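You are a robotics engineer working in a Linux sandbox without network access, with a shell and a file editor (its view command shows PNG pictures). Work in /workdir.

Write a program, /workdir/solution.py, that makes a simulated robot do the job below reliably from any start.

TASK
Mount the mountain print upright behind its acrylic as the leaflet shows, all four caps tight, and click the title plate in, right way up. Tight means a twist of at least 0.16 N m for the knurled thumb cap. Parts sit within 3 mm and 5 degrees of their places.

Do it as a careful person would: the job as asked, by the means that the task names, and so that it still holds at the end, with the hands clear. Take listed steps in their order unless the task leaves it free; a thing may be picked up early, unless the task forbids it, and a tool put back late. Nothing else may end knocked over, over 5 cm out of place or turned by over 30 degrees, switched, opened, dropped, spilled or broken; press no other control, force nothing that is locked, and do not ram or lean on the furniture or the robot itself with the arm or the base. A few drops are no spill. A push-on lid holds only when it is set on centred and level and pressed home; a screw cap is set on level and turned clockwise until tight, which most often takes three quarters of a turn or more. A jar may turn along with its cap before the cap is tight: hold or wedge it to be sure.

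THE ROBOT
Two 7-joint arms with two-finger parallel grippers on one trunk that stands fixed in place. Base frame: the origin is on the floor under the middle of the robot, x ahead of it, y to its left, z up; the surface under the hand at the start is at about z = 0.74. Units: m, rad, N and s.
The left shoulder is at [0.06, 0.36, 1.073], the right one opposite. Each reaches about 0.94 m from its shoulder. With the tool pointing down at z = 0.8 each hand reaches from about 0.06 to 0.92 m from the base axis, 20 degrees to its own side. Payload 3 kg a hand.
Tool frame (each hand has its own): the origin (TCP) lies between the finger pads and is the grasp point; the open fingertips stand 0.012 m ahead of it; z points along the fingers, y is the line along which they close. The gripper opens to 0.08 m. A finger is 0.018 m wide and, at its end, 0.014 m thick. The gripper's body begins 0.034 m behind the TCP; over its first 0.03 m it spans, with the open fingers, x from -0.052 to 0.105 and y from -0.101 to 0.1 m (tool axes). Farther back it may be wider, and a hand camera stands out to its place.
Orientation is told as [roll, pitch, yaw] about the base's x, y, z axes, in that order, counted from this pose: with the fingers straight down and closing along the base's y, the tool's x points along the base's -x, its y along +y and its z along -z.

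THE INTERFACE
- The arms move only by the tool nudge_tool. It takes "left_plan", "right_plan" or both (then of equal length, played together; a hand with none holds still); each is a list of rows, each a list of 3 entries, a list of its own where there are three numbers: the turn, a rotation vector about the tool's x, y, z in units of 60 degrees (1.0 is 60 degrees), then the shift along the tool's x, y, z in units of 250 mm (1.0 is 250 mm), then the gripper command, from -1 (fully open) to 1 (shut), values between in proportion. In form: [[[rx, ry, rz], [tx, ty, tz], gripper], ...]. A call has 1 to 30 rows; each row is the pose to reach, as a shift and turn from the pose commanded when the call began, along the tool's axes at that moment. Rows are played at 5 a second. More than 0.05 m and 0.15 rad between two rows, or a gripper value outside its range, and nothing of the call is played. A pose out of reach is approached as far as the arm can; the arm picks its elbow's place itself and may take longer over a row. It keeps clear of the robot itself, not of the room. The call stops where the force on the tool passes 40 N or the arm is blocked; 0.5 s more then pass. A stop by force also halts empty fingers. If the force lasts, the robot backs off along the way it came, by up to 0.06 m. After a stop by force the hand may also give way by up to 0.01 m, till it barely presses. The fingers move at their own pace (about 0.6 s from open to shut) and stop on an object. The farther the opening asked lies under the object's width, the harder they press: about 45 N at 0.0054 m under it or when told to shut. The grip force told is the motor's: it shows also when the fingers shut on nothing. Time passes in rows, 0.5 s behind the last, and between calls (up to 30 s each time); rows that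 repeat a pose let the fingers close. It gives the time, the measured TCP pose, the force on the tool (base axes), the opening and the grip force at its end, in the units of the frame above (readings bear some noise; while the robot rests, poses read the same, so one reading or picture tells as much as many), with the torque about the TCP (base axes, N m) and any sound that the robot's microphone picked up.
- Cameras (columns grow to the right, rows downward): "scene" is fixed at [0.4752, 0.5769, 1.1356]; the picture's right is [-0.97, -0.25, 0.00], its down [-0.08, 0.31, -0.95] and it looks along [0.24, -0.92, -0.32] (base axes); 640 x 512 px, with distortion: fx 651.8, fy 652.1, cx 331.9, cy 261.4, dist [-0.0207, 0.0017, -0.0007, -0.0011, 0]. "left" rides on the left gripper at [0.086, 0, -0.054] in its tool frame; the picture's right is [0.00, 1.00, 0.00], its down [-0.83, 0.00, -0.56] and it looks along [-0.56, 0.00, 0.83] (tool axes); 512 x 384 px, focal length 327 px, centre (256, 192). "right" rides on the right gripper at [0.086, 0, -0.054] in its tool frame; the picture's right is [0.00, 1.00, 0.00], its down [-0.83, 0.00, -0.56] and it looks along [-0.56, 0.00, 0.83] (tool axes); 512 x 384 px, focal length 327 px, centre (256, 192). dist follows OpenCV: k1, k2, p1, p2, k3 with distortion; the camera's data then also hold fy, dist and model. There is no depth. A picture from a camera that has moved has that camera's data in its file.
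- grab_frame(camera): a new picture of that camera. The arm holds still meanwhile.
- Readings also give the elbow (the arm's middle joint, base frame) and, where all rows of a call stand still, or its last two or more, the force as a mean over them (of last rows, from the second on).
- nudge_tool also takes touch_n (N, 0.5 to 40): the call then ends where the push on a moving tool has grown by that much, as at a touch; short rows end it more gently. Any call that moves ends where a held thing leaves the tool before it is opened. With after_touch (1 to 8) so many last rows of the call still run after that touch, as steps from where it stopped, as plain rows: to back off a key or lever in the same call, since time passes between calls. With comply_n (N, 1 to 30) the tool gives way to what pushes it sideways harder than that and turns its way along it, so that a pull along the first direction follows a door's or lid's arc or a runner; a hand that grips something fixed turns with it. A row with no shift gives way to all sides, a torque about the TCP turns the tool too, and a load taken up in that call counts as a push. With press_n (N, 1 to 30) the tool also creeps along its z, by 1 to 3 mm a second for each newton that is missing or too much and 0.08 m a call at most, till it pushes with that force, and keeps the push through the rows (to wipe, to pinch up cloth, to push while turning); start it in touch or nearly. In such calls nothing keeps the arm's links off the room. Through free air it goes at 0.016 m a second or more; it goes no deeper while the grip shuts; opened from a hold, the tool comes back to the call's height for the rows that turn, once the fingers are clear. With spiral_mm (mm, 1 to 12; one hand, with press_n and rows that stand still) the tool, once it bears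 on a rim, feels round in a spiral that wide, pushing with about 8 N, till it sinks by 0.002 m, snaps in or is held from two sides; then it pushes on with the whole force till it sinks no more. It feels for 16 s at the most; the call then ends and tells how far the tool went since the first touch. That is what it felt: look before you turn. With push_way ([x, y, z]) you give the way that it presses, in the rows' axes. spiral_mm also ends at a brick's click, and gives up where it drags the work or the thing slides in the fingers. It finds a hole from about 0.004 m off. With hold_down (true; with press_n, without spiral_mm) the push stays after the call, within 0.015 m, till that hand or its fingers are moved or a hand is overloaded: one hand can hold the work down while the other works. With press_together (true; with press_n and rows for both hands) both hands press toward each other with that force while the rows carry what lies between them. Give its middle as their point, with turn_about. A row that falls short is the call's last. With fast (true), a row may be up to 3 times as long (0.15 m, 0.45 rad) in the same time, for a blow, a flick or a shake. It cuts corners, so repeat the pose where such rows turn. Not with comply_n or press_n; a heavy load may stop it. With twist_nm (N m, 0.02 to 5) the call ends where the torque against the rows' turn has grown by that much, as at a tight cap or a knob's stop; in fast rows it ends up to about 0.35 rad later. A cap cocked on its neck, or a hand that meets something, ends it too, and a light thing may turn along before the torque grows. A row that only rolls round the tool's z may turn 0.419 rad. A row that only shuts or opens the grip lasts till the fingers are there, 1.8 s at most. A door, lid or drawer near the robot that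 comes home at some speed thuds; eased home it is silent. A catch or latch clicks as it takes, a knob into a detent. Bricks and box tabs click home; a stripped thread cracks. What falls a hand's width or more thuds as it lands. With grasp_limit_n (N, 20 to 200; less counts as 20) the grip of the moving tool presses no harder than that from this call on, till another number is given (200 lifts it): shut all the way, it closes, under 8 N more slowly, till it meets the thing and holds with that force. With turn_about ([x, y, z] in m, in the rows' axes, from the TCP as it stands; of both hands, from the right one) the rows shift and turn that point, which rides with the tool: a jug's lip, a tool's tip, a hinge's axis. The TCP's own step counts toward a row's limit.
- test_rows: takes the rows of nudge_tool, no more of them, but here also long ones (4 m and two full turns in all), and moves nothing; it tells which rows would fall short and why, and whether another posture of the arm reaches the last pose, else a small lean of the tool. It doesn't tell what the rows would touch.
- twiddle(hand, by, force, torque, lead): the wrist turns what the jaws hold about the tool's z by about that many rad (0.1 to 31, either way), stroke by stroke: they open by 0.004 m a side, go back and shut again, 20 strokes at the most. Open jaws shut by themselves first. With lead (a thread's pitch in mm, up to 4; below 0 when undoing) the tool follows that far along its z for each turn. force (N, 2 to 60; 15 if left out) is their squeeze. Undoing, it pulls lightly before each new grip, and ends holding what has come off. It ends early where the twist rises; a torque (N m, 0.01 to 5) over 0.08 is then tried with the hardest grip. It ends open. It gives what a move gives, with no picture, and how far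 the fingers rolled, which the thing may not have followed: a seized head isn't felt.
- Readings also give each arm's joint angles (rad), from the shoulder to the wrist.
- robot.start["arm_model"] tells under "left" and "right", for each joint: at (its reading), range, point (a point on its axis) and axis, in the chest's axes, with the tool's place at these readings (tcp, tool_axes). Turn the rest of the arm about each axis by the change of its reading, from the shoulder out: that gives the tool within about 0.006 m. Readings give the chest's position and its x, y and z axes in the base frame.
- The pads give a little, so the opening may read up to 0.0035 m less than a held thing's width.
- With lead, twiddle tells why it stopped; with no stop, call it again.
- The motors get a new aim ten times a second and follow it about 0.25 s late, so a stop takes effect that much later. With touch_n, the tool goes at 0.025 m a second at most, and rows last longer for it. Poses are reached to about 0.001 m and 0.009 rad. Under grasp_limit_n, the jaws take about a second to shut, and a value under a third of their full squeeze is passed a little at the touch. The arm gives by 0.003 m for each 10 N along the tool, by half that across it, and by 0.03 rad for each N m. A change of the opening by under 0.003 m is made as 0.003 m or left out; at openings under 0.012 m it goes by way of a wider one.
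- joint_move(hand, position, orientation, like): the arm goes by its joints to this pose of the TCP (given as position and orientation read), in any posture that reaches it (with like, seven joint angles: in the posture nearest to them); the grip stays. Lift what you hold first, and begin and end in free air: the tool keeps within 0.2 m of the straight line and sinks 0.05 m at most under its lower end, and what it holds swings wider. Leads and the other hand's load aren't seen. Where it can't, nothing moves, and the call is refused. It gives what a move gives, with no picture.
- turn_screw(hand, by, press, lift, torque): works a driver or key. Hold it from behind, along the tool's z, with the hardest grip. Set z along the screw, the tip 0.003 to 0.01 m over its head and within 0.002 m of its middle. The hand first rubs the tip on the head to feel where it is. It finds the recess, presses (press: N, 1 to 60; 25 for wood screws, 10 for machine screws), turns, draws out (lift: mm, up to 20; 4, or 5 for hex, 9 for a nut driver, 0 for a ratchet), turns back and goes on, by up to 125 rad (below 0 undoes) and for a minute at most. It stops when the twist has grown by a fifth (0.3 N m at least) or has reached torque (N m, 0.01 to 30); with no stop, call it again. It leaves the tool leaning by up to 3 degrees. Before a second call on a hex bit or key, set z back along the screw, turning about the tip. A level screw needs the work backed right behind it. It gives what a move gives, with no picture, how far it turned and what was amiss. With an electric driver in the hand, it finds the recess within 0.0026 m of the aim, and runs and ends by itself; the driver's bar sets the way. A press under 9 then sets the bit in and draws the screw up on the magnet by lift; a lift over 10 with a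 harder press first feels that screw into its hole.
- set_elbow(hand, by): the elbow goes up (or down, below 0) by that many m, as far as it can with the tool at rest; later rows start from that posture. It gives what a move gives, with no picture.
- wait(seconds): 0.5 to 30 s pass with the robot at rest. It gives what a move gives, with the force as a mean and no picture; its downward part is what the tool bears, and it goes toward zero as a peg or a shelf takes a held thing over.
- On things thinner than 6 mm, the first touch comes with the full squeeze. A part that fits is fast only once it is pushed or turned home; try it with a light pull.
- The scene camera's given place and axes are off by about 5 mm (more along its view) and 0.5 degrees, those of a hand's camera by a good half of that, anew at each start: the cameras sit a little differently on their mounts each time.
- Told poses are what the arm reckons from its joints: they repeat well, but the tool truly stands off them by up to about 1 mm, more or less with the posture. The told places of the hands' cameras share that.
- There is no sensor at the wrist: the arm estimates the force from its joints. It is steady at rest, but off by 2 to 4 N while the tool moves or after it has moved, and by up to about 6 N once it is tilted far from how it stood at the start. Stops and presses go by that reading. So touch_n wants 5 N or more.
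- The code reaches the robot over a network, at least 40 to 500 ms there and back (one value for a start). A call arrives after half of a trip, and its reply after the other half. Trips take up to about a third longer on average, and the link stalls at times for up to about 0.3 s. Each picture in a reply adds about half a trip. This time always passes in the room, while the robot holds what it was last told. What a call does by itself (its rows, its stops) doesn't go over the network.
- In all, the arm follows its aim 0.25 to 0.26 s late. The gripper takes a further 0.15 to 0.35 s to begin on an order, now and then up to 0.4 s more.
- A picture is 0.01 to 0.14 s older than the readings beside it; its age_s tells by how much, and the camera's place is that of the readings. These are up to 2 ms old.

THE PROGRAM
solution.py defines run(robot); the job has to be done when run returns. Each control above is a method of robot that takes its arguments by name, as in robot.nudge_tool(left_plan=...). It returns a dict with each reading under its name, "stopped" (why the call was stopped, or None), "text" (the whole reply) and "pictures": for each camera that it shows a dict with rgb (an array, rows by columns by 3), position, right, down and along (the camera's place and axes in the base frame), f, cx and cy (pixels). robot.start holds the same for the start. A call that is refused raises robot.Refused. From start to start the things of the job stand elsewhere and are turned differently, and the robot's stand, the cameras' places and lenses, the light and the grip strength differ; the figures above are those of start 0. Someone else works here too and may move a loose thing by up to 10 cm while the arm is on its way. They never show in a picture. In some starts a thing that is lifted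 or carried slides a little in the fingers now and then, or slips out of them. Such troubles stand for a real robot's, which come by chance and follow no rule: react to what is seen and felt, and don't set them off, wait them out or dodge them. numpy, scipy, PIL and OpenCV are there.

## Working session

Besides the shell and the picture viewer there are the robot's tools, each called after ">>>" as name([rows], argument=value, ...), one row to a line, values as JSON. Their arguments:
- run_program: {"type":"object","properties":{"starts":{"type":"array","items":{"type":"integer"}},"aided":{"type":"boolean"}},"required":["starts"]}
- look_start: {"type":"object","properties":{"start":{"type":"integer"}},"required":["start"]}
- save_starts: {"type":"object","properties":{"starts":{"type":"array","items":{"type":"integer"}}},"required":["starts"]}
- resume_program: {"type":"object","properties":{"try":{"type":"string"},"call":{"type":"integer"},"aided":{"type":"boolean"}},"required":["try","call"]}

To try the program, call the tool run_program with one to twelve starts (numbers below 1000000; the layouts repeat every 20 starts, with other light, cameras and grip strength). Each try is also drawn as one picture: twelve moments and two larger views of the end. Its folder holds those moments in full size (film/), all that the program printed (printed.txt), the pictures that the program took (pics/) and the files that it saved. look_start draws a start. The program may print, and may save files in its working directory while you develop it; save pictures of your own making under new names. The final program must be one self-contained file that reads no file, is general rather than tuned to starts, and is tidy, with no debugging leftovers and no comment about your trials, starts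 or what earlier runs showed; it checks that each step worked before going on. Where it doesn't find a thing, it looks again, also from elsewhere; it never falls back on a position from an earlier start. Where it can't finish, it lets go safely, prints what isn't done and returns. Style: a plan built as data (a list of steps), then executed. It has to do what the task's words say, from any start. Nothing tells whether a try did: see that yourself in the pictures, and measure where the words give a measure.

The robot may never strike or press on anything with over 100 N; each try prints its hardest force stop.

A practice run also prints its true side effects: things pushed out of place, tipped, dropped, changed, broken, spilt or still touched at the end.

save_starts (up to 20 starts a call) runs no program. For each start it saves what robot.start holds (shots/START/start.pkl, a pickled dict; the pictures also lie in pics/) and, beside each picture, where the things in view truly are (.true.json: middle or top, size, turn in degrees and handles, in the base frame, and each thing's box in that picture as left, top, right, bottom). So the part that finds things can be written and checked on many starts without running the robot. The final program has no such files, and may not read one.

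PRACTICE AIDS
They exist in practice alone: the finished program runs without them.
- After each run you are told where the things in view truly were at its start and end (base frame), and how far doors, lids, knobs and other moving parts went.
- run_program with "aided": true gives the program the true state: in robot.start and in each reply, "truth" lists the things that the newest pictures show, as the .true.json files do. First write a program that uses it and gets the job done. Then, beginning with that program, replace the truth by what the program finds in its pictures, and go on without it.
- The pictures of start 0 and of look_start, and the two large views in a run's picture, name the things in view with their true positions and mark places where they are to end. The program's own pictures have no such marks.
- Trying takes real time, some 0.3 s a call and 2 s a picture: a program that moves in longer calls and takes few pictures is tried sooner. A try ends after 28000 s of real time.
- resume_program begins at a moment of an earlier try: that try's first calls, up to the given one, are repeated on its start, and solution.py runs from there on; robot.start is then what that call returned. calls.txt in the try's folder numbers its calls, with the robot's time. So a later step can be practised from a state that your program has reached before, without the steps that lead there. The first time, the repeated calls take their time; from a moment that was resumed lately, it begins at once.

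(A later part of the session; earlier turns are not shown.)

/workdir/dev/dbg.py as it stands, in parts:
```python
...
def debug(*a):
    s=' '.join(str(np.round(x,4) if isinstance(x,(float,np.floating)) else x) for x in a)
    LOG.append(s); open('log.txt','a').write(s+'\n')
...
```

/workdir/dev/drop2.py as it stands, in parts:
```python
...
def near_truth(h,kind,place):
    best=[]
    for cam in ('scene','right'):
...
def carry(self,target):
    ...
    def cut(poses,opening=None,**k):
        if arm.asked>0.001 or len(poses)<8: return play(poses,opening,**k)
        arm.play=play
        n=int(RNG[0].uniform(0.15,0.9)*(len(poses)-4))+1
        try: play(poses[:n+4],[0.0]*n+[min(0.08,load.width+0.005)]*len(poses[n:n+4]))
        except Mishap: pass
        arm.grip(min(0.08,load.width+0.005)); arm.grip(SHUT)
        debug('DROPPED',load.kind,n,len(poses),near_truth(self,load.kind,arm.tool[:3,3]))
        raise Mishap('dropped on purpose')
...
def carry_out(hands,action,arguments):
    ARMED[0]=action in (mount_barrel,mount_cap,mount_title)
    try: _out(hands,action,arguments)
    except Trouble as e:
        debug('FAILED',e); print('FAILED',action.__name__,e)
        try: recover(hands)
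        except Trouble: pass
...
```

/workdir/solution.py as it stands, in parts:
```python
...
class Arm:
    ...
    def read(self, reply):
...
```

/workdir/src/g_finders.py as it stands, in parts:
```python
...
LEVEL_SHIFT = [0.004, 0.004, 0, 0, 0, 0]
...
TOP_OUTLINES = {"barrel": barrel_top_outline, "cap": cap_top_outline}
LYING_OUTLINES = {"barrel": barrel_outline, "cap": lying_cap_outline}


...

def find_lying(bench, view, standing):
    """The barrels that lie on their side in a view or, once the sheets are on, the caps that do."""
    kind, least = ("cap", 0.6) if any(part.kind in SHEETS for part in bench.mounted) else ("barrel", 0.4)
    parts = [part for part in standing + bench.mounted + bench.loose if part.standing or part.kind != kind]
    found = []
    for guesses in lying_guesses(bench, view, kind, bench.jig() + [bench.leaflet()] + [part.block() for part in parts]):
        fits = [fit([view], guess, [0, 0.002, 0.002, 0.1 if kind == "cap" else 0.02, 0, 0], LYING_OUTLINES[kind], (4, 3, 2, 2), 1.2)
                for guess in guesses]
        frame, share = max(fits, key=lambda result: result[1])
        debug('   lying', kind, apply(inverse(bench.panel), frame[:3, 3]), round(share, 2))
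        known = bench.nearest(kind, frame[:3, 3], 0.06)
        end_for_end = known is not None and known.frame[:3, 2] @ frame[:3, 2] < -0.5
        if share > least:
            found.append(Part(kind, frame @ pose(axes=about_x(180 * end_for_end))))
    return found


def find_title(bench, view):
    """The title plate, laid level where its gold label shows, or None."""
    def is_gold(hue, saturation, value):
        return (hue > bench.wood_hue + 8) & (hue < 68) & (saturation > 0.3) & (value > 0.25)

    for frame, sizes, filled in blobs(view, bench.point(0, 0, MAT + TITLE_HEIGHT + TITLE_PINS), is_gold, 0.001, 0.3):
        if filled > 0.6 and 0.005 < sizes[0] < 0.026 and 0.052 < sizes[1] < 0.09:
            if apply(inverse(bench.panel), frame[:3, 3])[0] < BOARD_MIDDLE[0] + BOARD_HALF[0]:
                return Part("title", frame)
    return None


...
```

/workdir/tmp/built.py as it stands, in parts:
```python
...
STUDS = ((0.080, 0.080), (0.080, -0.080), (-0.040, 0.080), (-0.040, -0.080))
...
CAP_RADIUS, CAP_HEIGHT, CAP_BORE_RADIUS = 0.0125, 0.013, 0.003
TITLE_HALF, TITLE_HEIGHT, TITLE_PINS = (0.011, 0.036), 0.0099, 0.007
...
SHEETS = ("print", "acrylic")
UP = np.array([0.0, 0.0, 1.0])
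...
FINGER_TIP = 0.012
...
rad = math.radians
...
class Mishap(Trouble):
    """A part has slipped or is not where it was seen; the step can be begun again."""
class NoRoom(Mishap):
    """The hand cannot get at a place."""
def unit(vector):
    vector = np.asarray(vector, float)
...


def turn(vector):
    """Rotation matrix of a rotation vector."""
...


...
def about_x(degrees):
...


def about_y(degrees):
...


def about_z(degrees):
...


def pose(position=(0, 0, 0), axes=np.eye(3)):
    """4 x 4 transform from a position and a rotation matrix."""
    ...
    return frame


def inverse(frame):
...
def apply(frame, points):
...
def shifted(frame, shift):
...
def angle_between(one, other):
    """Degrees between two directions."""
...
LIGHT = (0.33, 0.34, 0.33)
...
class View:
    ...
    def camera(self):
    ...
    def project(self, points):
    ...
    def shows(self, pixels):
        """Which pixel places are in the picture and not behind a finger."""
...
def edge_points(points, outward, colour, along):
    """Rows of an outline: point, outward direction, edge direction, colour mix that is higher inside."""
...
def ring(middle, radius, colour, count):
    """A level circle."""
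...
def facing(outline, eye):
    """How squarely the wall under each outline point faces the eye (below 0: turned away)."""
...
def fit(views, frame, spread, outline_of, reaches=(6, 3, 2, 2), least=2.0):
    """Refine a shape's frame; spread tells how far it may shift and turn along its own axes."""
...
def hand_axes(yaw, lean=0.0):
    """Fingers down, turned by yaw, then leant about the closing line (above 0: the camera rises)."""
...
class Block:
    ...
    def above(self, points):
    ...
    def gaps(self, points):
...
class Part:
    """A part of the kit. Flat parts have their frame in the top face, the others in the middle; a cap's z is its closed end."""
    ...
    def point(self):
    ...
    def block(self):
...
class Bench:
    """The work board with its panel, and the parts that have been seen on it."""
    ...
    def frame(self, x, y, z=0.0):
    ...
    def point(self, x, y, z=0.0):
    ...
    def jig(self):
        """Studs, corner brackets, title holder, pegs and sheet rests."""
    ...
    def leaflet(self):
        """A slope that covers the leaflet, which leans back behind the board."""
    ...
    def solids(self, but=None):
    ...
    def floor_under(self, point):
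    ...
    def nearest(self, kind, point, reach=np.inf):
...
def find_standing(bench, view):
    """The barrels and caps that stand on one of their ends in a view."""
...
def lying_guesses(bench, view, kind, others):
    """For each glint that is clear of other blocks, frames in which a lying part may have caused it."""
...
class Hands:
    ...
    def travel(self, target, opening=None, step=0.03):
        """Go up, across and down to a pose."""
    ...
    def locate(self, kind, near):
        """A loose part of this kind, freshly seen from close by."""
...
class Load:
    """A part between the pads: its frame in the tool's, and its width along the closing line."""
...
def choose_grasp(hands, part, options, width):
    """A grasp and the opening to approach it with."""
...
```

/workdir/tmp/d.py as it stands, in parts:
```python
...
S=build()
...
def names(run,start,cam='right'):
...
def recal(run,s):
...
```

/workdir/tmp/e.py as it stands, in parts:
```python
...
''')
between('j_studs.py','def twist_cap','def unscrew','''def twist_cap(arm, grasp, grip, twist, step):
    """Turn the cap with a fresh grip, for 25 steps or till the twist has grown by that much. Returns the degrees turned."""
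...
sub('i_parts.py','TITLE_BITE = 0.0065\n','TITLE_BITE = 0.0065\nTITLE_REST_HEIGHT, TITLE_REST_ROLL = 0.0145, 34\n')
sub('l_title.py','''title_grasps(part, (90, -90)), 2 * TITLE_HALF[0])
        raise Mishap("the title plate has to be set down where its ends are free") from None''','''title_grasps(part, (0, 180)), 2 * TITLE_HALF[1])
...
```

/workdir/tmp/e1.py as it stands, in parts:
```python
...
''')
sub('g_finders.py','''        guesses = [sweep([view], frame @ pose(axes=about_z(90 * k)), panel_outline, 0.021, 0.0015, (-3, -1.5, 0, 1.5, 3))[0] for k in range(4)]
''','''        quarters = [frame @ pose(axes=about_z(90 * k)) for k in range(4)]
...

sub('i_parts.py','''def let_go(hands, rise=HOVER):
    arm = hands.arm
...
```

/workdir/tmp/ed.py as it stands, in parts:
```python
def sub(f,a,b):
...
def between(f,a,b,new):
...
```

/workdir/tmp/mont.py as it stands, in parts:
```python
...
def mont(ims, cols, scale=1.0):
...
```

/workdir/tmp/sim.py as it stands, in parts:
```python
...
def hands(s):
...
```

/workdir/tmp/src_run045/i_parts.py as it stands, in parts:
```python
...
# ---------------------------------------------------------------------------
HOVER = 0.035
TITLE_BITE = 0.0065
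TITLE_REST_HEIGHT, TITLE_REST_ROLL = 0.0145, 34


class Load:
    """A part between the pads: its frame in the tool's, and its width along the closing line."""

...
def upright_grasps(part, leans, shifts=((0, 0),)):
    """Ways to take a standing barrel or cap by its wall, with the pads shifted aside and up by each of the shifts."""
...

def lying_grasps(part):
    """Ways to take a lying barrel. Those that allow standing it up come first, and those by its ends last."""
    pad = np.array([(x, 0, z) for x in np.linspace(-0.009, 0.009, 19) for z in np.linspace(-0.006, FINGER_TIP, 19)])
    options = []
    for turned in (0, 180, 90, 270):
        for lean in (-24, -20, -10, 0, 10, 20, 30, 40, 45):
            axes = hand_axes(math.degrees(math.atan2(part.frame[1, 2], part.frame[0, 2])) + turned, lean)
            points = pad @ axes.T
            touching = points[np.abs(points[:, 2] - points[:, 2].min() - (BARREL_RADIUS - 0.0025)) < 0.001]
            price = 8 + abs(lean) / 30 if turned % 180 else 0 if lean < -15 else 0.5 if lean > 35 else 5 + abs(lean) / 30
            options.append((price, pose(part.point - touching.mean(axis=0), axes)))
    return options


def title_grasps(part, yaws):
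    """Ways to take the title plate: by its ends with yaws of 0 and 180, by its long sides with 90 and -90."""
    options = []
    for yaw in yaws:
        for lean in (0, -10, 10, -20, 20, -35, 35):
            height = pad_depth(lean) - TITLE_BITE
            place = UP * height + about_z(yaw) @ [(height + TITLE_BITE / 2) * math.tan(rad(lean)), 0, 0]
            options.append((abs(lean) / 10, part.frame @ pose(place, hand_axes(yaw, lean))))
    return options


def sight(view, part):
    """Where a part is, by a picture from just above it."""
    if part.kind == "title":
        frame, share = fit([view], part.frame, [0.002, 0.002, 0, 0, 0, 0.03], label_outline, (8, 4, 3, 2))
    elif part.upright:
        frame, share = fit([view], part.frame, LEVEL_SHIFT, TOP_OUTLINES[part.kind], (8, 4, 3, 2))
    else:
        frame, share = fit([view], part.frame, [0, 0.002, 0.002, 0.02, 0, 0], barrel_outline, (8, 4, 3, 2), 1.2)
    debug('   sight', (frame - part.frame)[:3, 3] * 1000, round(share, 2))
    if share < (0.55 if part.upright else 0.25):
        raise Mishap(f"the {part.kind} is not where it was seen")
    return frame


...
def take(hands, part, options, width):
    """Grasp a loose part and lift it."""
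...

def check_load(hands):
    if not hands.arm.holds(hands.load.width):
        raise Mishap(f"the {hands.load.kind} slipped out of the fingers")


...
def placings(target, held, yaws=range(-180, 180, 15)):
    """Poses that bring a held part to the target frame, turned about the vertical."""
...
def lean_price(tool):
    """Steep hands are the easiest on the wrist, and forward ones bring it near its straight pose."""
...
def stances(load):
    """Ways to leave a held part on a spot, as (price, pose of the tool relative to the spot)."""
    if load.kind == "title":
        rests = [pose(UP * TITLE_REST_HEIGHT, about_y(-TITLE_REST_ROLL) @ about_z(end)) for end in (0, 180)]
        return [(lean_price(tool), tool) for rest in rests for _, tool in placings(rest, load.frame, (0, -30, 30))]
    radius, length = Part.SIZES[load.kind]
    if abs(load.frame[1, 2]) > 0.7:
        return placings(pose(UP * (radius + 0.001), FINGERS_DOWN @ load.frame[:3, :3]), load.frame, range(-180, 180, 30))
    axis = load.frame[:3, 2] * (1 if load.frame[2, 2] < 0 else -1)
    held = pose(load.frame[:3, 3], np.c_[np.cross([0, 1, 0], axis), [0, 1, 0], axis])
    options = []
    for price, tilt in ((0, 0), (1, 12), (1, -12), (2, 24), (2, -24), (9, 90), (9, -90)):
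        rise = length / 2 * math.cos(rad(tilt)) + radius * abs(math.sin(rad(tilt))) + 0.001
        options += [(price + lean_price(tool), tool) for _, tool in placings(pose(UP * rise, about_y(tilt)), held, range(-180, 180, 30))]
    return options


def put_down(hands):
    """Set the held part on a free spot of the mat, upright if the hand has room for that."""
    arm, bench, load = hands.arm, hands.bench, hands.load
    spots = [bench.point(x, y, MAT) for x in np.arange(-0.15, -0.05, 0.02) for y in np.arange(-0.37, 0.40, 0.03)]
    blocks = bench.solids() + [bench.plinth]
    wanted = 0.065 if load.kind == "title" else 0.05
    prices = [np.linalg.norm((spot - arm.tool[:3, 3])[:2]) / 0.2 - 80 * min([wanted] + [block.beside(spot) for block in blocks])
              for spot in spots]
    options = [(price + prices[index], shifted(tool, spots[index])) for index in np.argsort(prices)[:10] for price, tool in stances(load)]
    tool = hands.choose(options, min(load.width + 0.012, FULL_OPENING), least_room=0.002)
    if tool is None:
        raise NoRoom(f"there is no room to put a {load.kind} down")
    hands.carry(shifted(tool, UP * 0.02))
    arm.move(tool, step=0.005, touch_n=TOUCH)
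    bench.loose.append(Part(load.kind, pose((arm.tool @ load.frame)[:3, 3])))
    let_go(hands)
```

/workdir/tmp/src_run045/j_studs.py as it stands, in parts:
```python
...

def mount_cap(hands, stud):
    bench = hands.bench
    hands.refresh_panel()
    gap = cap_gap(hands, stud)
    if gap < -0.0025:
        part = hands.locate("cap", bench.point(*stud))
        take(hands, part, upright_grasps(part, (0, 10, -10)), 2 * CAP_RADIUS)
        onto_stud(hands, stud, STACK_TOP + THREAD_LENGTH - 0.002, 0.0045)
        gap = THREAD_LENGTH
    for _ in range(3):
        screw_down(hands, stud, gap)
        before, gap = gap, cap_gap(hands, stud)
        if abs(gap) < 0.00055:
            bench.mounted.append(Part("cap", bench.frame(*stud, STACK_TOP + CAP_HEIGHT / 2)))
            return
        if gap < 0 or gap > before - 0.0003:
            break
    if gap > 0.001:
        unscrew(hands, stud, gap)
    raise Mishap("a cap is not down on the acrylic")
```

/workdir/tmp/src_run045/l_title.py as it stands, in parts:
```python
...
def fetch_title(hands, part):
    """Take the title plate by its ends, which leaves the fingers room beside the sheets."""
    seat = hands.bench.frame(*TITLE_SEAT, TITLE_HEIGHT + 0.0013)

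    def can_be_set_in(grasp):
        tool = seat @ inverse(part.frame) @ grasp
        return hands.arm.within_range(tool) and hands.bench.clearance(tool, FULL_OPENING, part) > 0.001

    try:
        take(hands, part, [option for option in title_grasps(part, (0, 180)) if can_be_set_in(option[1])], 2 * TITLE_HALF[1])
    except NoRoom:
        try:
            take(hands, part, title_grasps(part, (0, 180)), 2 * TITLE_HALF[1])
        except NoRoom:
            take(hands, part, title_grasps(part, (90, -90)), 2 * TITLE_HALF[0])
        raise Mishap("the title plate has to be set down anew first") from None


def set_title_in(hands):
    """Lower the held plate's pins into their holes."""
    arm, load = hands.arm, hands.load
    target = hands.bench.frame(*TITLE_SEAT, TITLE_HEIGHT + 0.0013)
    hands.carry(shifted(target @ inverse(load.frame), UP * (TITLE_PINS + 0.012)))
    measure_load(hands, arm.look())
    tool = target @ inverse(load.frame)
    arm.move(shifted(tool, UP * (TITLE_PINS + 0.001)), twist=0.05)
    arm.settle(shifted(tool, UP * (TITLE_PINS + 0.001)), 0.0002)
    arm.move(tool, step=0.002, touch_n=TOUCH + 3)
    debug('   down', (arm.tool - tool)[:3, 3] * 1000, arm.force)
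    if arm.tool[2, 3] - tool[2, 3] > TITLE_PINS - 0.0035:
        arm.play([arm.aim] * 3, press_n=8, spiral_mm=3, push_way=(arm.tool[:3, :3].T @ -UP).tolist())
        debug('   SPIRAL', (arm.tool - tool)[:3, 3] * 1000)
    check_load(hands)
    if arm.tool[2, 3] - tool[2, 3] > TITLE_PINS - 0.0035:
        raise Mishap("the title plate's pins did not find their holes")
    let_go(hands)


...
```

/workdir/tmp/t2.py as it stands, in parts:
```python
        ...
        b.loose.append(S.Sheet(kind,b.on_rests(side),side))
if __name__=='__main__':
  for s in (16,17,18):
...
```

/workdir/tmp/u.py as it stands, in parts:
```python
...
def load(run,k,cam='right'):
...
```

View /workdir/tmp/a.png

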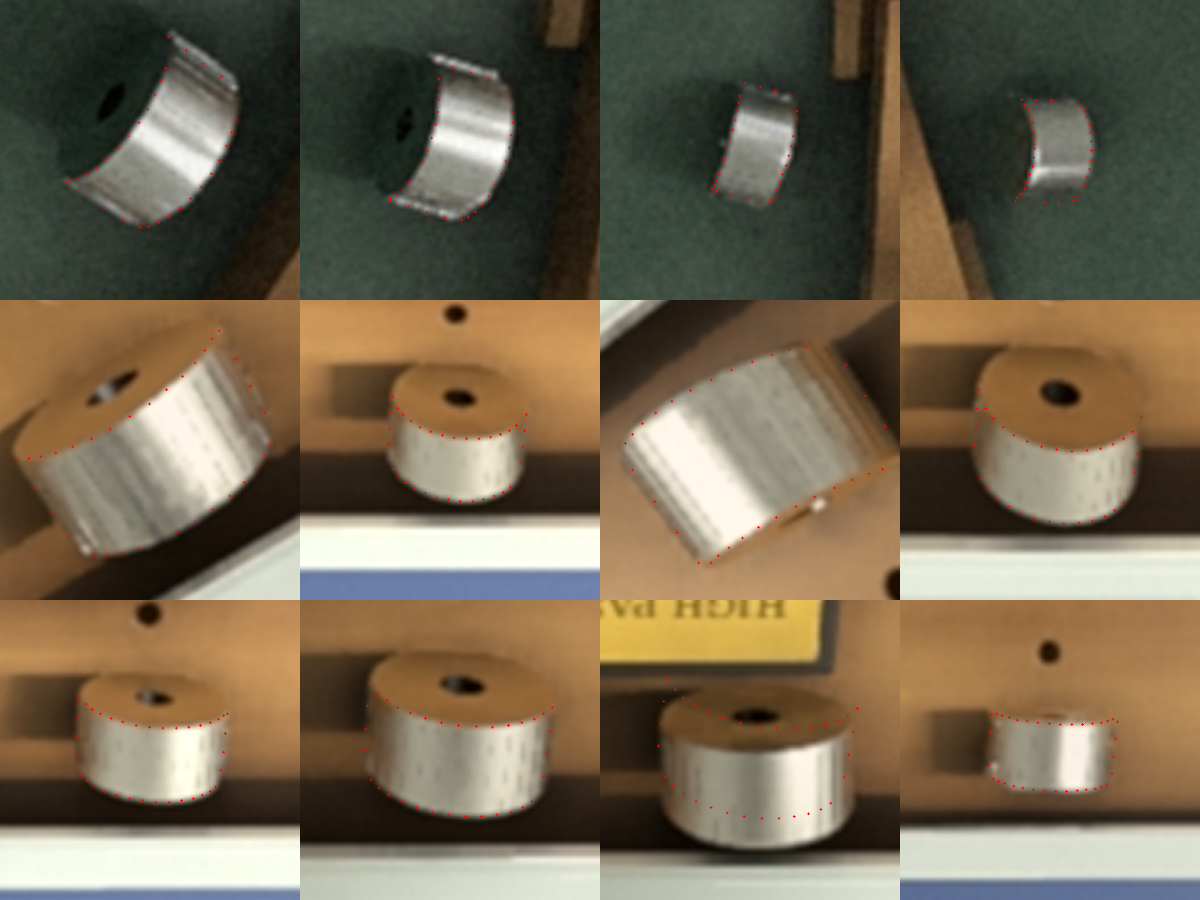

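```bash
cd /workdir && export PYTHONPATH=$PYTHONPATH:tmp && nproc && cat > tmp/f5.py <<'EOF'
import os; os.environ['OMP_NUM_THREADS']='1'; os.environ['OPENBLAS_NUM_THREADS']='1'
from d import *
import pickle,multiprocessing as mp
cv2.setNumThreads(1)
def rims(eye):
    wall = S.ring(np.zeros(3), S.CAP_RADIUS, S.LIGHT, 48)
    wall = wall[(wall[:, 3] > 0.6) & (S.facing(wall, eye) > 0.25)]
    return np.vstack([S.edge_points(wall[:, :3] + end * S.CAP_HEIGHT / 2, end, S.LIGHT, wall[:, 6:9]) for end in (S.UP, -S.UP)])
def crop(v,pt):
    px=v.project(pt); c=np.clip(px,45,[467,339]).astype(int)
    return v.rgb[c[1]-45:c[1]+45,c[0]-45:c[0]+45,::-1].astype(np.uint8)
def job(a):
    run,s=a
    V,P,q=recal(run,s); N=names(run,s)
    b=S.Bench(P,30); b.mounted=[S.Part('acrylic',b.frame(*S.SHEET_SEAT,0.026))]+[S.Part('barrel',b.frame(*st,0.01)) for st in S.STUDS]
    out=[];bores=[]
    k=int(len(V)*(0.55 if run!=44 else 0.5))
    for v,n in list(zip(V,N))[k:]:
        st=S.find_standing(b,v)
        for p in st:
            if p.kind=='cap':
                f=S.pose(p.point); d=np.linalg.norm(v.camera[:3,3]-p.point)
                sh=S.fit([v], f, [0.0005, 0.0005, 0, 0, 0, 0], S.cap_bore_outline, (3, 2))[1]
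                bores.append((run,s,n,d,sh,crop(v,p.point)))
        others=b.jig()+[b.leaflet()]+[p.block() for p in st+b.mounted]
        for gs in S.lying_guesses(b,v,'cap',others):
            fits=[S.fit([v],g,[0,.003,.003,.1,.05,0],S.lying_cap_outline,(8,4,3,2,2),1.2) for g in gs]
            f,sh=max(fits,key=lambda x:x[1])
            if sh>0.5:
                r=S.fit([v],f,[.0003,.0003,.0003,.01,.01,0],rims,(2,),2.0)[1]
                out.append((run,s,n,np.linalg.norm(v.camera[:3,3]-f[:3,3]),sh,r,S.apply(S.inverse(P),f[:3,3]),crop(v,f[:3,3])))
    return out,bores
if __name__=='__main__':
    jobs=[(int(os.path.basename(d)[:3]),int(d.split('start')[1])) for r in ('041','045','044') for d in sorted(glob.glob(f'runs/{r}_start*'))]
    with mp.Pool(os.cpu_count()) as p: R=p.map(job,jobs,1)
    pickle.dump(R,open('tmp/f5.pkl','wb'))
EOF
time timeout 570 python3 tmp/f5.py
```

```text
2
real	9m10.140s
user	17m30.145s
sys	0m14.101s
```

```bash
cd /workdir && export PYTHONPATH=$PYTHONPATH:tmp && cat > tmp/f6.py <<'EOF'
from d import *
import pickle
R=pickle.load(open('tmp/f5.pkl','rb'))
out=[x for r in R for x in r[0]]; bo=[x for r in R for x in r[1]]
neg=[x for x in out if x[0]!=44]; pos=[x for x in out if x[0]==44 and x[1] in (5,14)]
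print('neg',len(neg),[ (t,sum(x[4]>0.6 and x[5]>t for x in neg)) for t in (.5,.6,.7,.8,.9)])
print('pos',sorted([(round(x[5],2),round(x[4],2)) for x in pos if x[4]>.6])[:60].__repr__().replace('np.float64',''))
print('bore normal',np.histogram([x[4] for x in bo if x[0]!=44],np.arange(0,1.11,.1))[0])
print('bore 44',np.histogram([x[4] for x in bo if x[0]==44],np.arange(0,1.11,.1))[0])
ims=[]
def add(im,t):
    im=cv2.resize(im,(126,126)); cv2.putText(im,t,(1,10),0,0.33,(0,0,255),1); ims.append(im)
for x in sorted([x for x in neg if x[4]>.6],key=lambda x:-x[5])[:40]: add(x[-1],f'{x[1]}:{x[2]} {x[3]:.2f} {x[4]:.2f} {x[5]:.2f}')
for x in sorted([x for x in bo if x[0]!=44],key=lambda x:-x[4])[:10]: add(x[-1],f'{x[1]}:{x[2]} {x[3]:.2f} {x[4]:.2f}')
for x in sorted([x for x in bo if x[0]==44 and x[4]>.25],key=lambda x:x[4])[:20]: add(x[-1],f'{x[1]}:{x[2]} {x[3]:.2f} {x[4]:.2f}')
cv2.imwrite('tmp/a.png',mont(ims,10,1))
EOF
python3 tmp/f6.py
```

```text
neg 429 [(0.5, 78), (0.6, 58), (0.7, 46), (0.8, 37), (0.9, 19)]
pos [(0.48, 0.67), (0.5, 0.62), (0.51, 0.65), (0.53, 0.6), (0.55, 0.65), (0.6, 0.69), (0.62, 0.62), (0.62, 0.62), (0.62, 0.73), (0.73, 0.78), (0.75, 0.67), (0.75, 0.74), (0.75, 0.88), (0.8, 0.88), (0.82, 0.83), (0.83, 0.78), (0.85, 0.78), (0.85, 0.83), (0.86, 0.78), (0.88, 0.76), (0.89, 0.88), (0.9, 0.69), (0.9, 0.72), (0.9, 0.75), (0.9, 0.83), (0.9, 0.83), (0.9, 0.87), (0.9, 0.88), (0.91, 0.82), (0.91, 0.86), (0.91, 0.86), (0.92, 0.79), (0.92, 0.81), (0.92, 0.84), (0.92, 0.89), (0.92, 0.9), (0.93, 0.77), (0.93, 0.81), (0.93, 0.82), (0.93, 0.82), (0.94, 0.85), (0.95, 0.82), (0.95, 0.84), (0.96, 0.9), (0.96, 0.96), (0.96, 1.0), (0.97, 0.77), (0.97, 0.81), (0.97, 0.92), (0.97, 0.94), (0.98, 0.87), (0.98, 0.88), (0.98, 0.93), (0.99, 0.81), (0.99, 0.81), (0.99, 0.84), (0.99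, 0.88), (1.0, 0.61), (1.0, 0.84), (1.0, 0.86)]
bore normal [669   8   0   0   0   0   0   0   0   0   0]
bore 44 [493  12   0   0   0   0   1   0   1   2 159]
```

View /workdir/tmp/a.png

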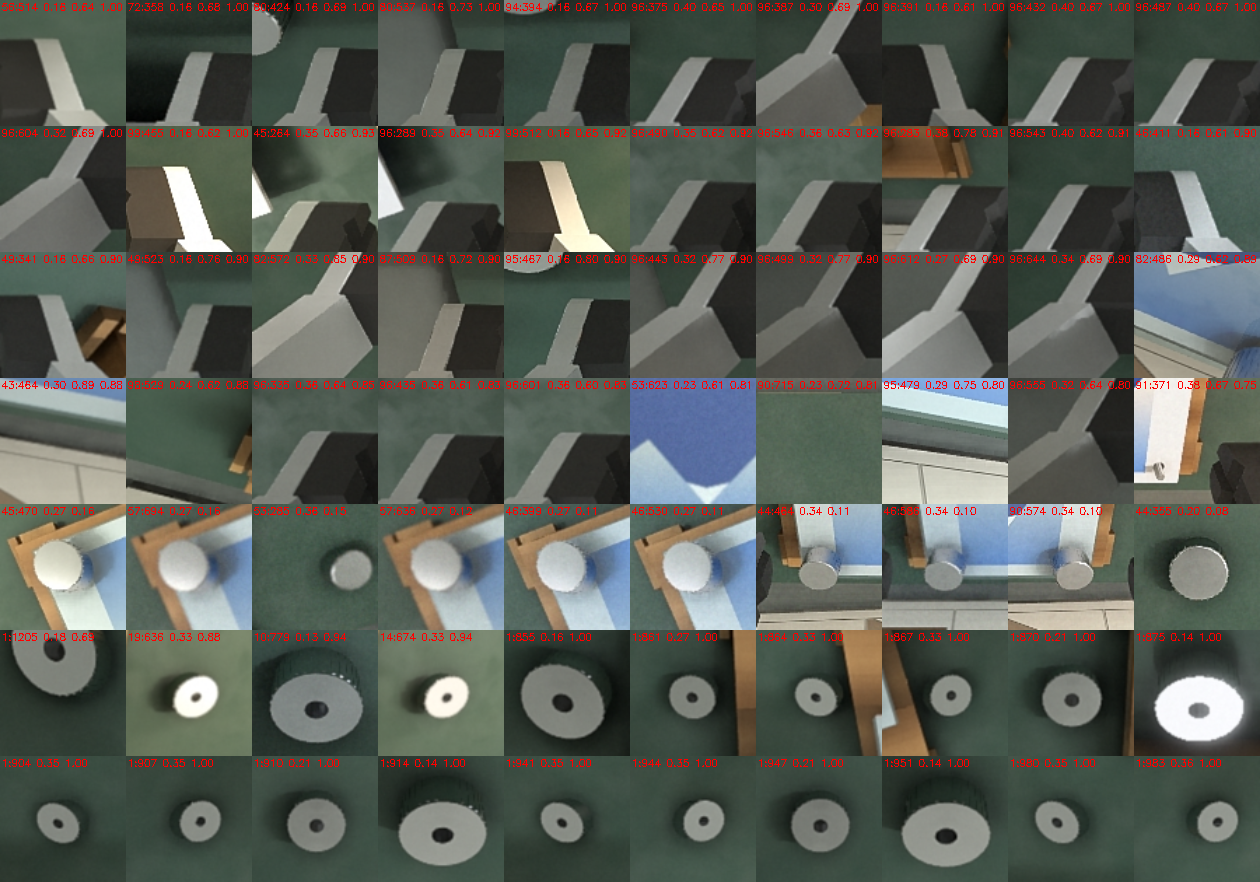

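```bash
cd /workdir && export PYTHONPATH=$PYTHONPATH:tmp && cat > tmp/f7.py <<'EOF'
from d import *
import pickle
R=pickle.load(open('tmp/f5.pkl','rb'))
out=[x for r in R for x in r[0]]
neg=[x for x in out if x[0]!=44]
ims=[]
def add(im,t):
    im=cv2.resize(im,(110,110)); cv2.putText(im,t,(1,10),0,0.33,(0,0,255),1); ims.append(im)
for x in sorted(neg,key=lambda x:-x[4])[:48]: add(x[-1],f'{x[3]:.2f} {x[4]:.2f} {x[5]:.2f}')
for x in sorted([x for x in out if x[0]==44 and x[1] in (5,14) and x[4]>.6],key=lambda x:x[4])[:24]: add(x[-1],f'{x[3]:.2f} {x[4]:.2f} {x[5]:.2f}')
cv2.imwrite('tmp/a.png',mont(ims,12,1))
EOF
python3 tmp/f7.py
```

```text
(no output)
```

View /workdir/tmp/a.png

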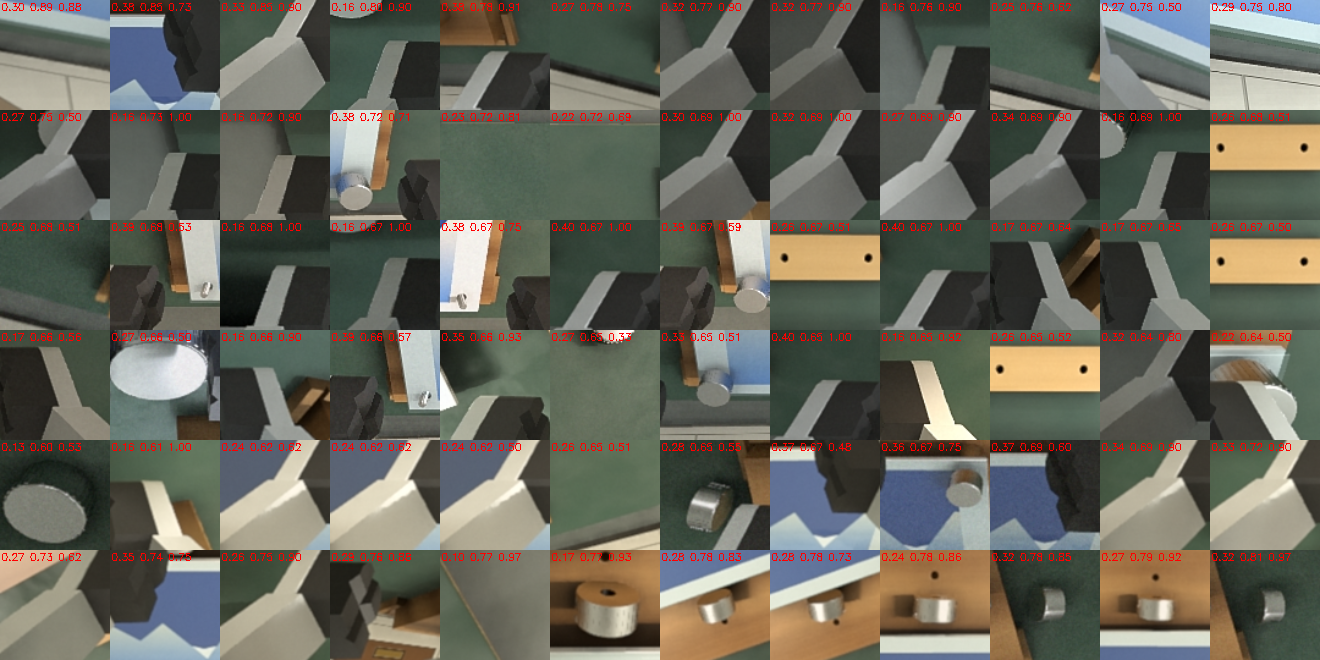

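```bash
cd /workdir && export PYTHONPATH=$PYTHONPATH:tmp && python3 - <<'EOF'
from ed import *
between('g_finders.py','def find_lying(bench, view, standing):','def find_title(','''def fit_lying(view, kind, guess, first_reach):
    """Refine the frame of a lying part. A cap counts only where all of it is in the picture."""
    if kind == "barrel":
        return fit([view], guess, [0, 0.002, 0.002, 0.02, 0, 0], barrel_outline, (first_reach, 3, 2, 2), 1.2)
    frame, share = fit([view], guess, [0, 0.003, 0.003, 0.1, 0.05, 0], lying_cap_outline, (8, 4, 3, 2, 2), 1.2)
    return frame, share * view.shows(view.project(apply(frame, ring(np.zeros(3), CAP_RADIUS, LIGHT, 12)[:, :3]))).all()


def find_lying(bench, view, standing):
    """The barrels that lie on their side in a view or, once the sheets are on and a cap is missing, the caps that do."""
    kind, least = ("cap", 0.7) if any(part.kind in SHEETS for part in bench.mounted) else ("barrel", 0.4)
    known = [part for part in bench.mounted + bench.loose if part.standing or part.kind != kind]
    if kind == "cap" and sum(part.kind == kind for part in known) >= len(STUDS):
        return []
    found = []
    for guesses in lying_guesses(bench, view, kind, bench.jig() + [bench.leaflet()] + [part.block() for part in standing + known]):
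        frame, share = max((fit_lying(view, kind, guess, 4) for guess in guesses), key=lambda result: result[1])
        if share > least:
            debug('   lying', kind, apply(inverse(bench.panel), frame[:3, 3]), round(share, 2))
            before = bench.nearest(kind, frame[:3, 3], 0.06)
            end_for_end = before is not None and before.frame[:3, 2] @ frame[:3, 2] < -0.5
            found.append(Part(kind, frame @ pose(axes=about_x(180 * end_for_end))))
    return found


''')
sub('g_finders.py','''LYING_OUTLINES = {"barrel": barrel_outline, "cap": lying_cap_outline}
''','')
sub('g_finders.py','def fit_lying(view, kind, guess, first_reach):','def fit_lying(view, kind, guess, reaches=(4, 3, 2, 2)):')
sub('g_finders.py','barrel_outline, (first_reach, 3, 2, 2), 1.2)','barrel_outline, reaches, 1.2)')
sub('g_finders.py','lying_cap_outline, (8, 4, 3, 2, 2), 1.2)','lying_cap_outline, (8, *reaches), 1.2)')
sub('g_finders.py','fit_lying(view, kind, guess, 4)','fit_lying(view, kind, guess)')
sub('i_parts.py','''    elif part.upright:
        frame, share = fit([view], part.frame, LEVEL_SHIFT''','''    elif part.standing:
        frame, share = fit([view], part.frame, LEVEL_SHIFT''')
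sub('i_parts.py','''        frame, share = fit([view], part.frame, [0, 0.002, 0.002, 0.02, 0, 0], barrel_outline, (8, 4, 3, 2), 1.2)
''','''        frame, share = fit_lying(view, part.kind, part.frame, (8, 4, 3, 2))
''')
sub('i_parts.py','if share < (0.55 if part.upright else 0.25):','if share < (0.55 if part.standing else 0.25):')
between('i_parts.py','def lying_grasps(part):','def title_grasps(','''def low_grasp(part, turned, lean):
    """The pose, turned from a part's axis, that has its middle between the pads and their lowest corner just off the floor."""
    radius, length = Part.SIZES[part.kind]
    axes = hand_axes(math.degrees(math.atan2(part.frame[1, 2], part.frame[0, 2])) + turned, lean)
    points = PAD @ axes.T
    height = (length / 2 if part.standing else radius) - 0.0025
    touching = points[np.abs(points[:, 2] - points[:, 2].min() - height) < 0.001]
    return pose(part.point - touching.mean(axis=0), axes)


def lying_grasps(part):
    """Ways to take a lying barrel. Those that allow standing it up come first, and those by its ends last."""
    options = []
    for turned in (0, 180, 90, 270):
        for lean in LOW_LEANS:
            price = 8 + abs(lean) / 30 if turned % 180 else 0 if lean < -15 else 0.5 if lean > 35 else 5 + abs(lean) / 30
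            options.append((price, low_grasp(part, turned, lean)))
    return options


def tipping_grasps(part, turns):
    """Ways to take a cap; the nearer to upright the hand can then lean it, the better."""
    options = []
    for turned in turns:
        for lean in LOW_LEANS:
            tool = low_grasp(part, turned, lean)
            closed_end = tool[:3, :3].T @ part.frame[:3, 2]
            tilt = min(angle_between(hand_axes(0, last) @ closed_end, UP) for last in LOW_LEANS)
            options.append((max(tilt, 24) / 4 + abs(lean) / 60, tool))
    return options


''')
sub('i_parts.py','''HOVER = 0.035
''','''HOVER = 0.035
PAD = np.array([(x, 0, z) for x in np.linspace(-0.009, 0.009, 19) for z in np.linspace(-0.006, FINGER_TIP, 19)])
LOW_LEANS = (-24, -20, -10, 0, 10, 20, 30, 40, 45)
# Tilts at which a part may be let go, each with its price: first to end upright, else on its side, else upside down.
RELEASE_TILTS = {"barrel": {0: 0, 12: 1, 24: 2, 90: 9},
                 "cap": {0: 0, 12: 1, 24: 2, 34: 3, 44: 4, 90: 9, 100: 9.5, 107: 10, 111: 12, 180: 20}}
''')
sub('i_parts.py','''def check_load(hands):''','''def take_somehow(hands, part, ways):
    """Take a part in the first of several (grasps, width) ways that there is room for. Returns that way's index."""
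    for index, (options, width) in enumerate(ways):
        try:
            take(hands, part, options, width)
            return index
        except NoRoom:
            continue
    raise NoRoom(f"there is no room to grasp a {part.kind}")


def check_load(hands):''')
between('i_parts.py','''    axis = load.frame[:3, 2] * (1 if load.frame[2, 2] < 0 else -1)''','def put_down(','''    axis = load.frame[:3, 2] * (-1 if load.kind == "barrel" and load.frame[2, 2] >= 0 else 1)
    held = pose(load.frame[:3, 3], np.c_[np.cross([0, 1, 0], axis), [0, 1, 0], axis])
    options = []
    for tilt, price in RELEASE_TILTS[load.kind].items():
        rise = length / 2 * abs(math.cos(rad(tilt))) + radius * math.sin(rad(tilt)) + 0.001
        for side in (1, -1) if tilt % 180 else (1,):
            tools = [tool for _, tool in placings(pose(UP * rise, about_y(side * tilt)), held, range(-180, 180, 30))]
            options += [(price + lean_price(tool), tool) for tool in tools if angle_between(tool[:3, 2], -UP) < 60]
    return options


''')
sub('i_parts.py','bench.loose.append(Part(load.kind, pose((arm.tool @ load.frame)[:3, 3])))','bench.loose.append(Part(load.kind, arm.tool @ load.frame))')
sub('j_studs.py','''def mount_cap(hands, stud):''','''def fetch_cap(hands, near):
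    """Get a cap upright and straight into the hand. Any other is first set down anew, tipped by up to a quarter turn."""
    for _ in range(7):
        part = hands.locate("cap", near)
        debug('cap', apply(inverse(hands.panel), part.point), round(angle_between(part.frame[:3, 2], UP)))
        straight = upright_grasps(part, (0,)) if part.upright else []
        by_wall = tipping_grasps(part, range(0, 360, 15 if part.standing else 180))
        by_faces = [] if part.standing else tipping_grasps(part, (90, 270))
        if take_somehow(hands, part, [(straight, 2 * CAP_RADIUS), (by_wall, 2 * CAP_RADIUS), (by_faces, CAP_HEIGHT)]) == 0:
            return
        put_down(hands)
        near = hands.arm.tool[:3, 3]
    raise Mishap("no cap could be taken upright")


def mount_cap(hands, stud):''')
sub('j_studs.py','''        part = hands.locate("cap", bench.point(*stud))
        take(hands, part, upright_grasps(part, (0, 10, -10)), 2 * CAP_RADIUS)
''','''        fetch_cap(hands, bench.point(*stud))
''')
between('l_title.py','''    try:
        take(hands, part, [option''','def set_title_in(','''    by_ends, by_sides = title_grasps(part, (0, 180)), title_grasps(part, (90, -90))
    ready = [option for option in by_ends if can_be_set_in(option[1])]
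    if take_somehow(hands, part, [(ready, 2 * TITLE_HALF[1]), (by_ends, 2 * TITLE_HALF[1]), (by_sides, 2 * TITLE_HALF[0])]) > 0:
        raise Mishap("the title plate has to be set down anew first")


''')
EOF
cat tmp/sim.py | head -50; cat tmp/t4.py | head -40
```

```text
from d import *
import pickle
class R:
    class Refused(Exception): pass
def hands(s):
    r=R(); r.start=pickle.load(open(f'/workdir/shots/{s}/start.pkl','rb')); r.start.setdefault('stopped',None)
    h=S.Hands(r); h.bench=S.Bench(S.pose(origin(s)+[0.02,0,0.767]),30)
    h.trace=[]
    for a in (h.right,h.left):
        def setj(j,a=a): a.joints=np.array(j); a.tool=a.aim=a.linkage.forward(a.joints)[0]
        def play(poses,opening=None,a=a,setj=setj,**k):
            j=a.joints
            for p in poses: j=a.linkage.toward(j,p)
            setj(j)
            if opening is not None: a.opening=float(np.ravel(opening)[-1])
        a.play=play; a.setj=setj; a.read=lambda x:None; a.look=lambda:None
    def jm(hand,like,**k):
        a=getattr(h,hand); path=[a.linkage.forward(q)[0][:3,3] for q in np.linspace(a.joints,like,15)]
        h.trace.append((a.joints.round(2),np.round(like,2),round(a.linkage.margin([a.joints,np.array(like)],h.rack),3),round(min(p[2] for p in path)-min(path[0][2],path[-1][2]),3)))
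        a.setj(like)
    r.joint_move=jm
    return h
from t2 import *
for s in range(20):
    h=hands(s); fill(h,s); b=h.bench; out=[]
    for p in b.loose:
        if p.kind!='barrel': continue
        loc=S.apply(S.inverse(b.panel),p.point); t0=time.time()
        for arm in (h.right,h.left):
            h.arm=arm
            try:
                g,op=S.choose_grasp(h,p,S.upright_grasps(p,S.BARREL_LEANS,S.BARREL_SHIFTS) if p.upright else S.lying_grasps(p),0.018)
                out.append(f"{loc[0]:.2f},{loc[1]:.2f}{'' if p.upright else 'L'} {arm.side[0]} l{S.angle_between(g[:3,2],-S.UP):.0f} h{(g[2,3]-p.point[2])*1000:.0f} r{b.clearance(g,op,p)*1000:.1f} t{time.time()-t0:.0f}")
                break
            except S.NoRoom: pass
        else: out.append(f"{loc} NONE")
    print(s,' | '.join(out),flush=True)
```

```bash
cd /workdir && export PYTHONPATH=$PYTHONPATH:tmp && cat > tmp/t9.py <<'EOF'
from sim import *
import time,sys
rng=np.random.default_rng(int(sys.argv[1]))
for s in (0,3,7,8,12,17,10,19):
  for rep in range(2):
    h=hands(s); b=h.bench
    b.mounted=[S.Part('barrel',b.frame(*st,0.01)) for st in S.STUDS]+[S.Part('print',b.frame(*S.SHEET_SEAT,0.023)),S.Part('acrylic',b.frame(*S.SHEET_SEAT,0.026))]
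    b.loose=[S.Part('title',b.frame(-0.155,0,S.MAT+0.019))]+[S.Part('cap',b.frame(-0.13,y,S.MAT+0.0065)) for y in (-0.32,-0.38)]
    while True:
        p=b.point(rng.uniform(-0.12,0.1),rng.uniform(-0.2,0.16)); lying=rng.random()<0.35
        p[2]=b.floor_under(p)+(0.0125 if lying else 0.0065)
        if min(bl.gaps(p) for bl in b.solids()+[b.plinth] if bl.above(p)<0)>0.0135: break
    ax=S.about_z(rng.uniform(0,360))[:,0]
    part=S.Part('cap',S.pose(p,np.c_[S.UP,np.cross(ax,S.UP),ax] if lying else S.about_x(180)))
    txt=f"{s} {S.apply(S.inverse(b.panel),p).round(3)} {'L' if lying else 'D'}"
    h.travel(S.pose(b.point(-0.1,-0.1,0.2),S.hand_axes(0)))
    for k in range(5):
        b.loose.append(part); t0=time.time()
        straight=S.upright_grasps(part,(0,)) if part.upright else []
        ways=[(straight,.025),(S.tipping_grasps(part,range(0,360,15 if part.standing else 180)),.025),([] if part.standing else S.tipping_grasps(part,(90,270)),.013)]
        for i,(o,w) in enumerate(ways):
            try: g,op=S.choose_grasp(h,part,o,w); break
            except S.NoRoom: g=None
        if g is None: txt+=' NOROOM'; break
        if i==0: txt+=' OK'; break
        h.travel(S.shifted(g,S.UP*S.HOVER),w); h.load=S.Load('cap',S.inverse(g)@part.frame,w); b.loose.remove(part)
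        lg=S.let_go; S.let_go=lambda h:None; n=len(h.trace)
        try: S.put_down(h)
        except S.NoRoom: txt+=' NOPUT'; break
        finally: S.let_go=lg
        part=b.loose.pop(); tilt=S.angle_between(part.frame[:3,2],S.UP)
        txt+=f" | w{i} l{S.angle_between(g[:3,2],-S.UP):.0f}->l{S.angle_between(h.arm.tool[:3,2],-S.UP):.0f} tilt{tilt:.0f}{' HIGH' if len(h.trace)>n else ''} {time.time()-t0:.0f}s"
        q=part.point.copy(); ax=part.frame[:3,2]
        if tilt<62: q[2]=b.floor_under(q)+.0065; part=S.Part('cap',S.pose(q))
        elif tilt<117: q[2]=b.floor_under(q)+.0125; ax=S.unit(ax*[1,1,0]); part=S.Part('cap',S.pose(q,np.c_[S.UP,np.cross(ax,S.UP),ax]))
        else: q[2]=b.floor_under(q)+.0065; part=S.Part('cap',S.pose(q,S.about_x(180)))
    print(txt,flush=True)
EOF
(timeout 550 python3 tmp/t9.py 1 > tmp/o1.txt 2>&1 &  timeout 550 python3 tmp/t9.py 2 > tmp/o2.txt 2>&1; wait); cat tmp/o1.txt tmp/o2.txt
```

```text
0 [-0.007  0.142 -0.006] L | w2 l10->l0 tilt90 0s | w1 l10->l10 tilt90 1s | w1 l0->l46 tilt44 1s OK
0 [-0.051 -0.048  0.032] D | w1 l24->l49 tilt107 HIGH 1s | w1 l24->l32 tilt34 1s OK
3 [ 0.001 -0.19  -0.012] D | w1 l24->l49 tilt107 1s | w1 l20->l36 tilt34 2s OK
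Traceback (most recent call last):
  File "/workdir/tmp/t9.py", line 12, in <module>
    if min(bl.gaps(p) for bl in b.solids()+[b.plinth] if bl.above(p)<0)>0.0135: break
       ~~~^^^^^^^^^^^^^^^^^^^^^^^^^^^^^^^^^^^^^^^^^^^^^^^^^^^^^^^^^^^^^
ValueError: min() iterable argument is empty
0 [-0.1    0.016  0.006] D | w1 l24->l49 tilt107 1s | w1 l24->l32 tilt34 1s OK
0 [-0.108 -0.101  0.006] D | w1 l24->l49 tilt107 1s | w1 l24->l32 tilt34 1s OK
3 [-0.087 -0.044  0.006] D | w1 l24->l49 tilt107 1s | w1 l24->l32 tilt34 2s OK
3 [ 0.019  0.148 -0.012] D | w1 l45->l28 tilt107 1s | w1 l24->l32 tilt34 1s OK
7 [-0.079 -0.075  0.006] D | w1 l24->l49 tilt107 1s | w1 l24->l32 tilt34 2s OK
7 [ 0.051 -0.085  0.032] D | w1 l24->l49 tilt107 1s | w1 l24->l32 tilt34 2s OK
8 [ 0.033 -0.161 -0.006] L | w1 l0->l46 tilt44 1s OK
8 [0.075 0.045 0.032] D | w1 l24->l49 tilt107 1s | w1 l10->l36 tilt44 1s OK
12 [-0.031 -0.014  0.032] D | w1 l24->l49 tilt107 1s | w1 l24->l32 tilt34 1s OK
12 [ 0.062 -0.021  0.032] D | w1 l24->l49 tilt107 1s | w1 l24->l32 tilt34 1s OK
17 [0.094 0.013 0.032] D | w1 l24->l49 tilt107 1s | w1 l24->l32 tilt34 1s OK
17 [-0.077 -0.138 -0.006] L NOROOM
10 [-0.095 -0.193 -0.012] D | w1 l24->l49 tilt107 1s | w1 l24->l32 tilt34 2s OK
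10 [-0.021 -0.024  0.032] D | w1 l24->l49 tilt107 1s | w1 l24->l32 tilt34 2s OK
19 [ 0.016 -0.018  0.032] D | w1 l24->l49 tilt107 1s | w1 l24->l32 tilt34 1s OK
Traceback (most recent call last):
  File "/workdir/tmp/t9.py", line 12, in <module>
    if min(bl.gaps(p) for bl in b.solids()+[b.plinth] if bl.above(p)<0)>0.0135: break
       ~~~^^^^^^^^^^^^^^^^^^^^^^^^^^^^^^^^^^^^^^^^^^^^^^^^^^^^^^^^^^^^^
ValueError: min() iterable argument is empty
```

```bash
cd /workdir && export PYTHONPATH=$PYTHONPATH:tmp && python3 - <<'EOF'
from ed import *
sub('i_parts.py','''    """The pose, turned from a part's axis, that has its middle between the pads and their lowest corner just off the floor."""
    radius, length = Part.SIZES[part.kind]
''','''    """The pose, turned from a part's axis, that has its middle between the pads, a little above their lowest corner."""
''')
sub('i_parts.py','''    height = (length / 2 if part.standing else radius) - 0.0025
    touching = points[np.abs(points[:, 2] - points[:, 2].min() - height) < 0.001]
''','''    touching = points[np.abs(points[:, 2] - points[:, 2].min() - (0.004 if part.standing else 0.0065)) < 0.001]
''')
s=open('dev/drop2.py').read()
s=s.replace("uniform(0.15,0.9)","uniform(0.45,0.95)")
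s=s.replace("ARMED[0]=action in (mount_barrel,mount_cap,mount_title)","FIRST[0]=action is mount_cap")
s+='''
FIRST=[False]; _fetch=fetch_cap; _bore=shows_bore; _put=put_down
def put_down(hands):
    kind=hands.load.kind; _put(hands)
    if kind=='cap':
        p=hands.bench.loose[-1]
        debug('  PUT tilt',round(angle_between(p.frame[:3,2],UP)),'lean',round(angle_between(hands.arm.tool[:3,2],-UP)),apply(inverse(hands.panel),p.point),near_truth(hands,'cap',p.point))
def fetch_cap(hands,near):
    global shows_bore
    first,FIRST[0]=FIRST[0],False; n=len(DONE)
    if first and n<2:
        shows_bore=lambda v,f: not _bore(v,f)
        try:
            if n==0:
                _fetch(hands,near); put_down(hands); near=hands.arm.tool[:3,3]
            else:
                part=hands.locate('cap',near); take(hands,part,tipping_grasps(part,range(0,360,15)),0.025); put_down(hands); hands.bench.loose.pop()
        finally: shows_bore=_bore
        debug('--- real')
    _fetch(hands,near)
    ARMED[0]=first and n>=1
'''
open('dev/flip.py','w').write(s)
EOF
./mk.sh flip && python3 -c "import solution"
```

```text
(no output)
```

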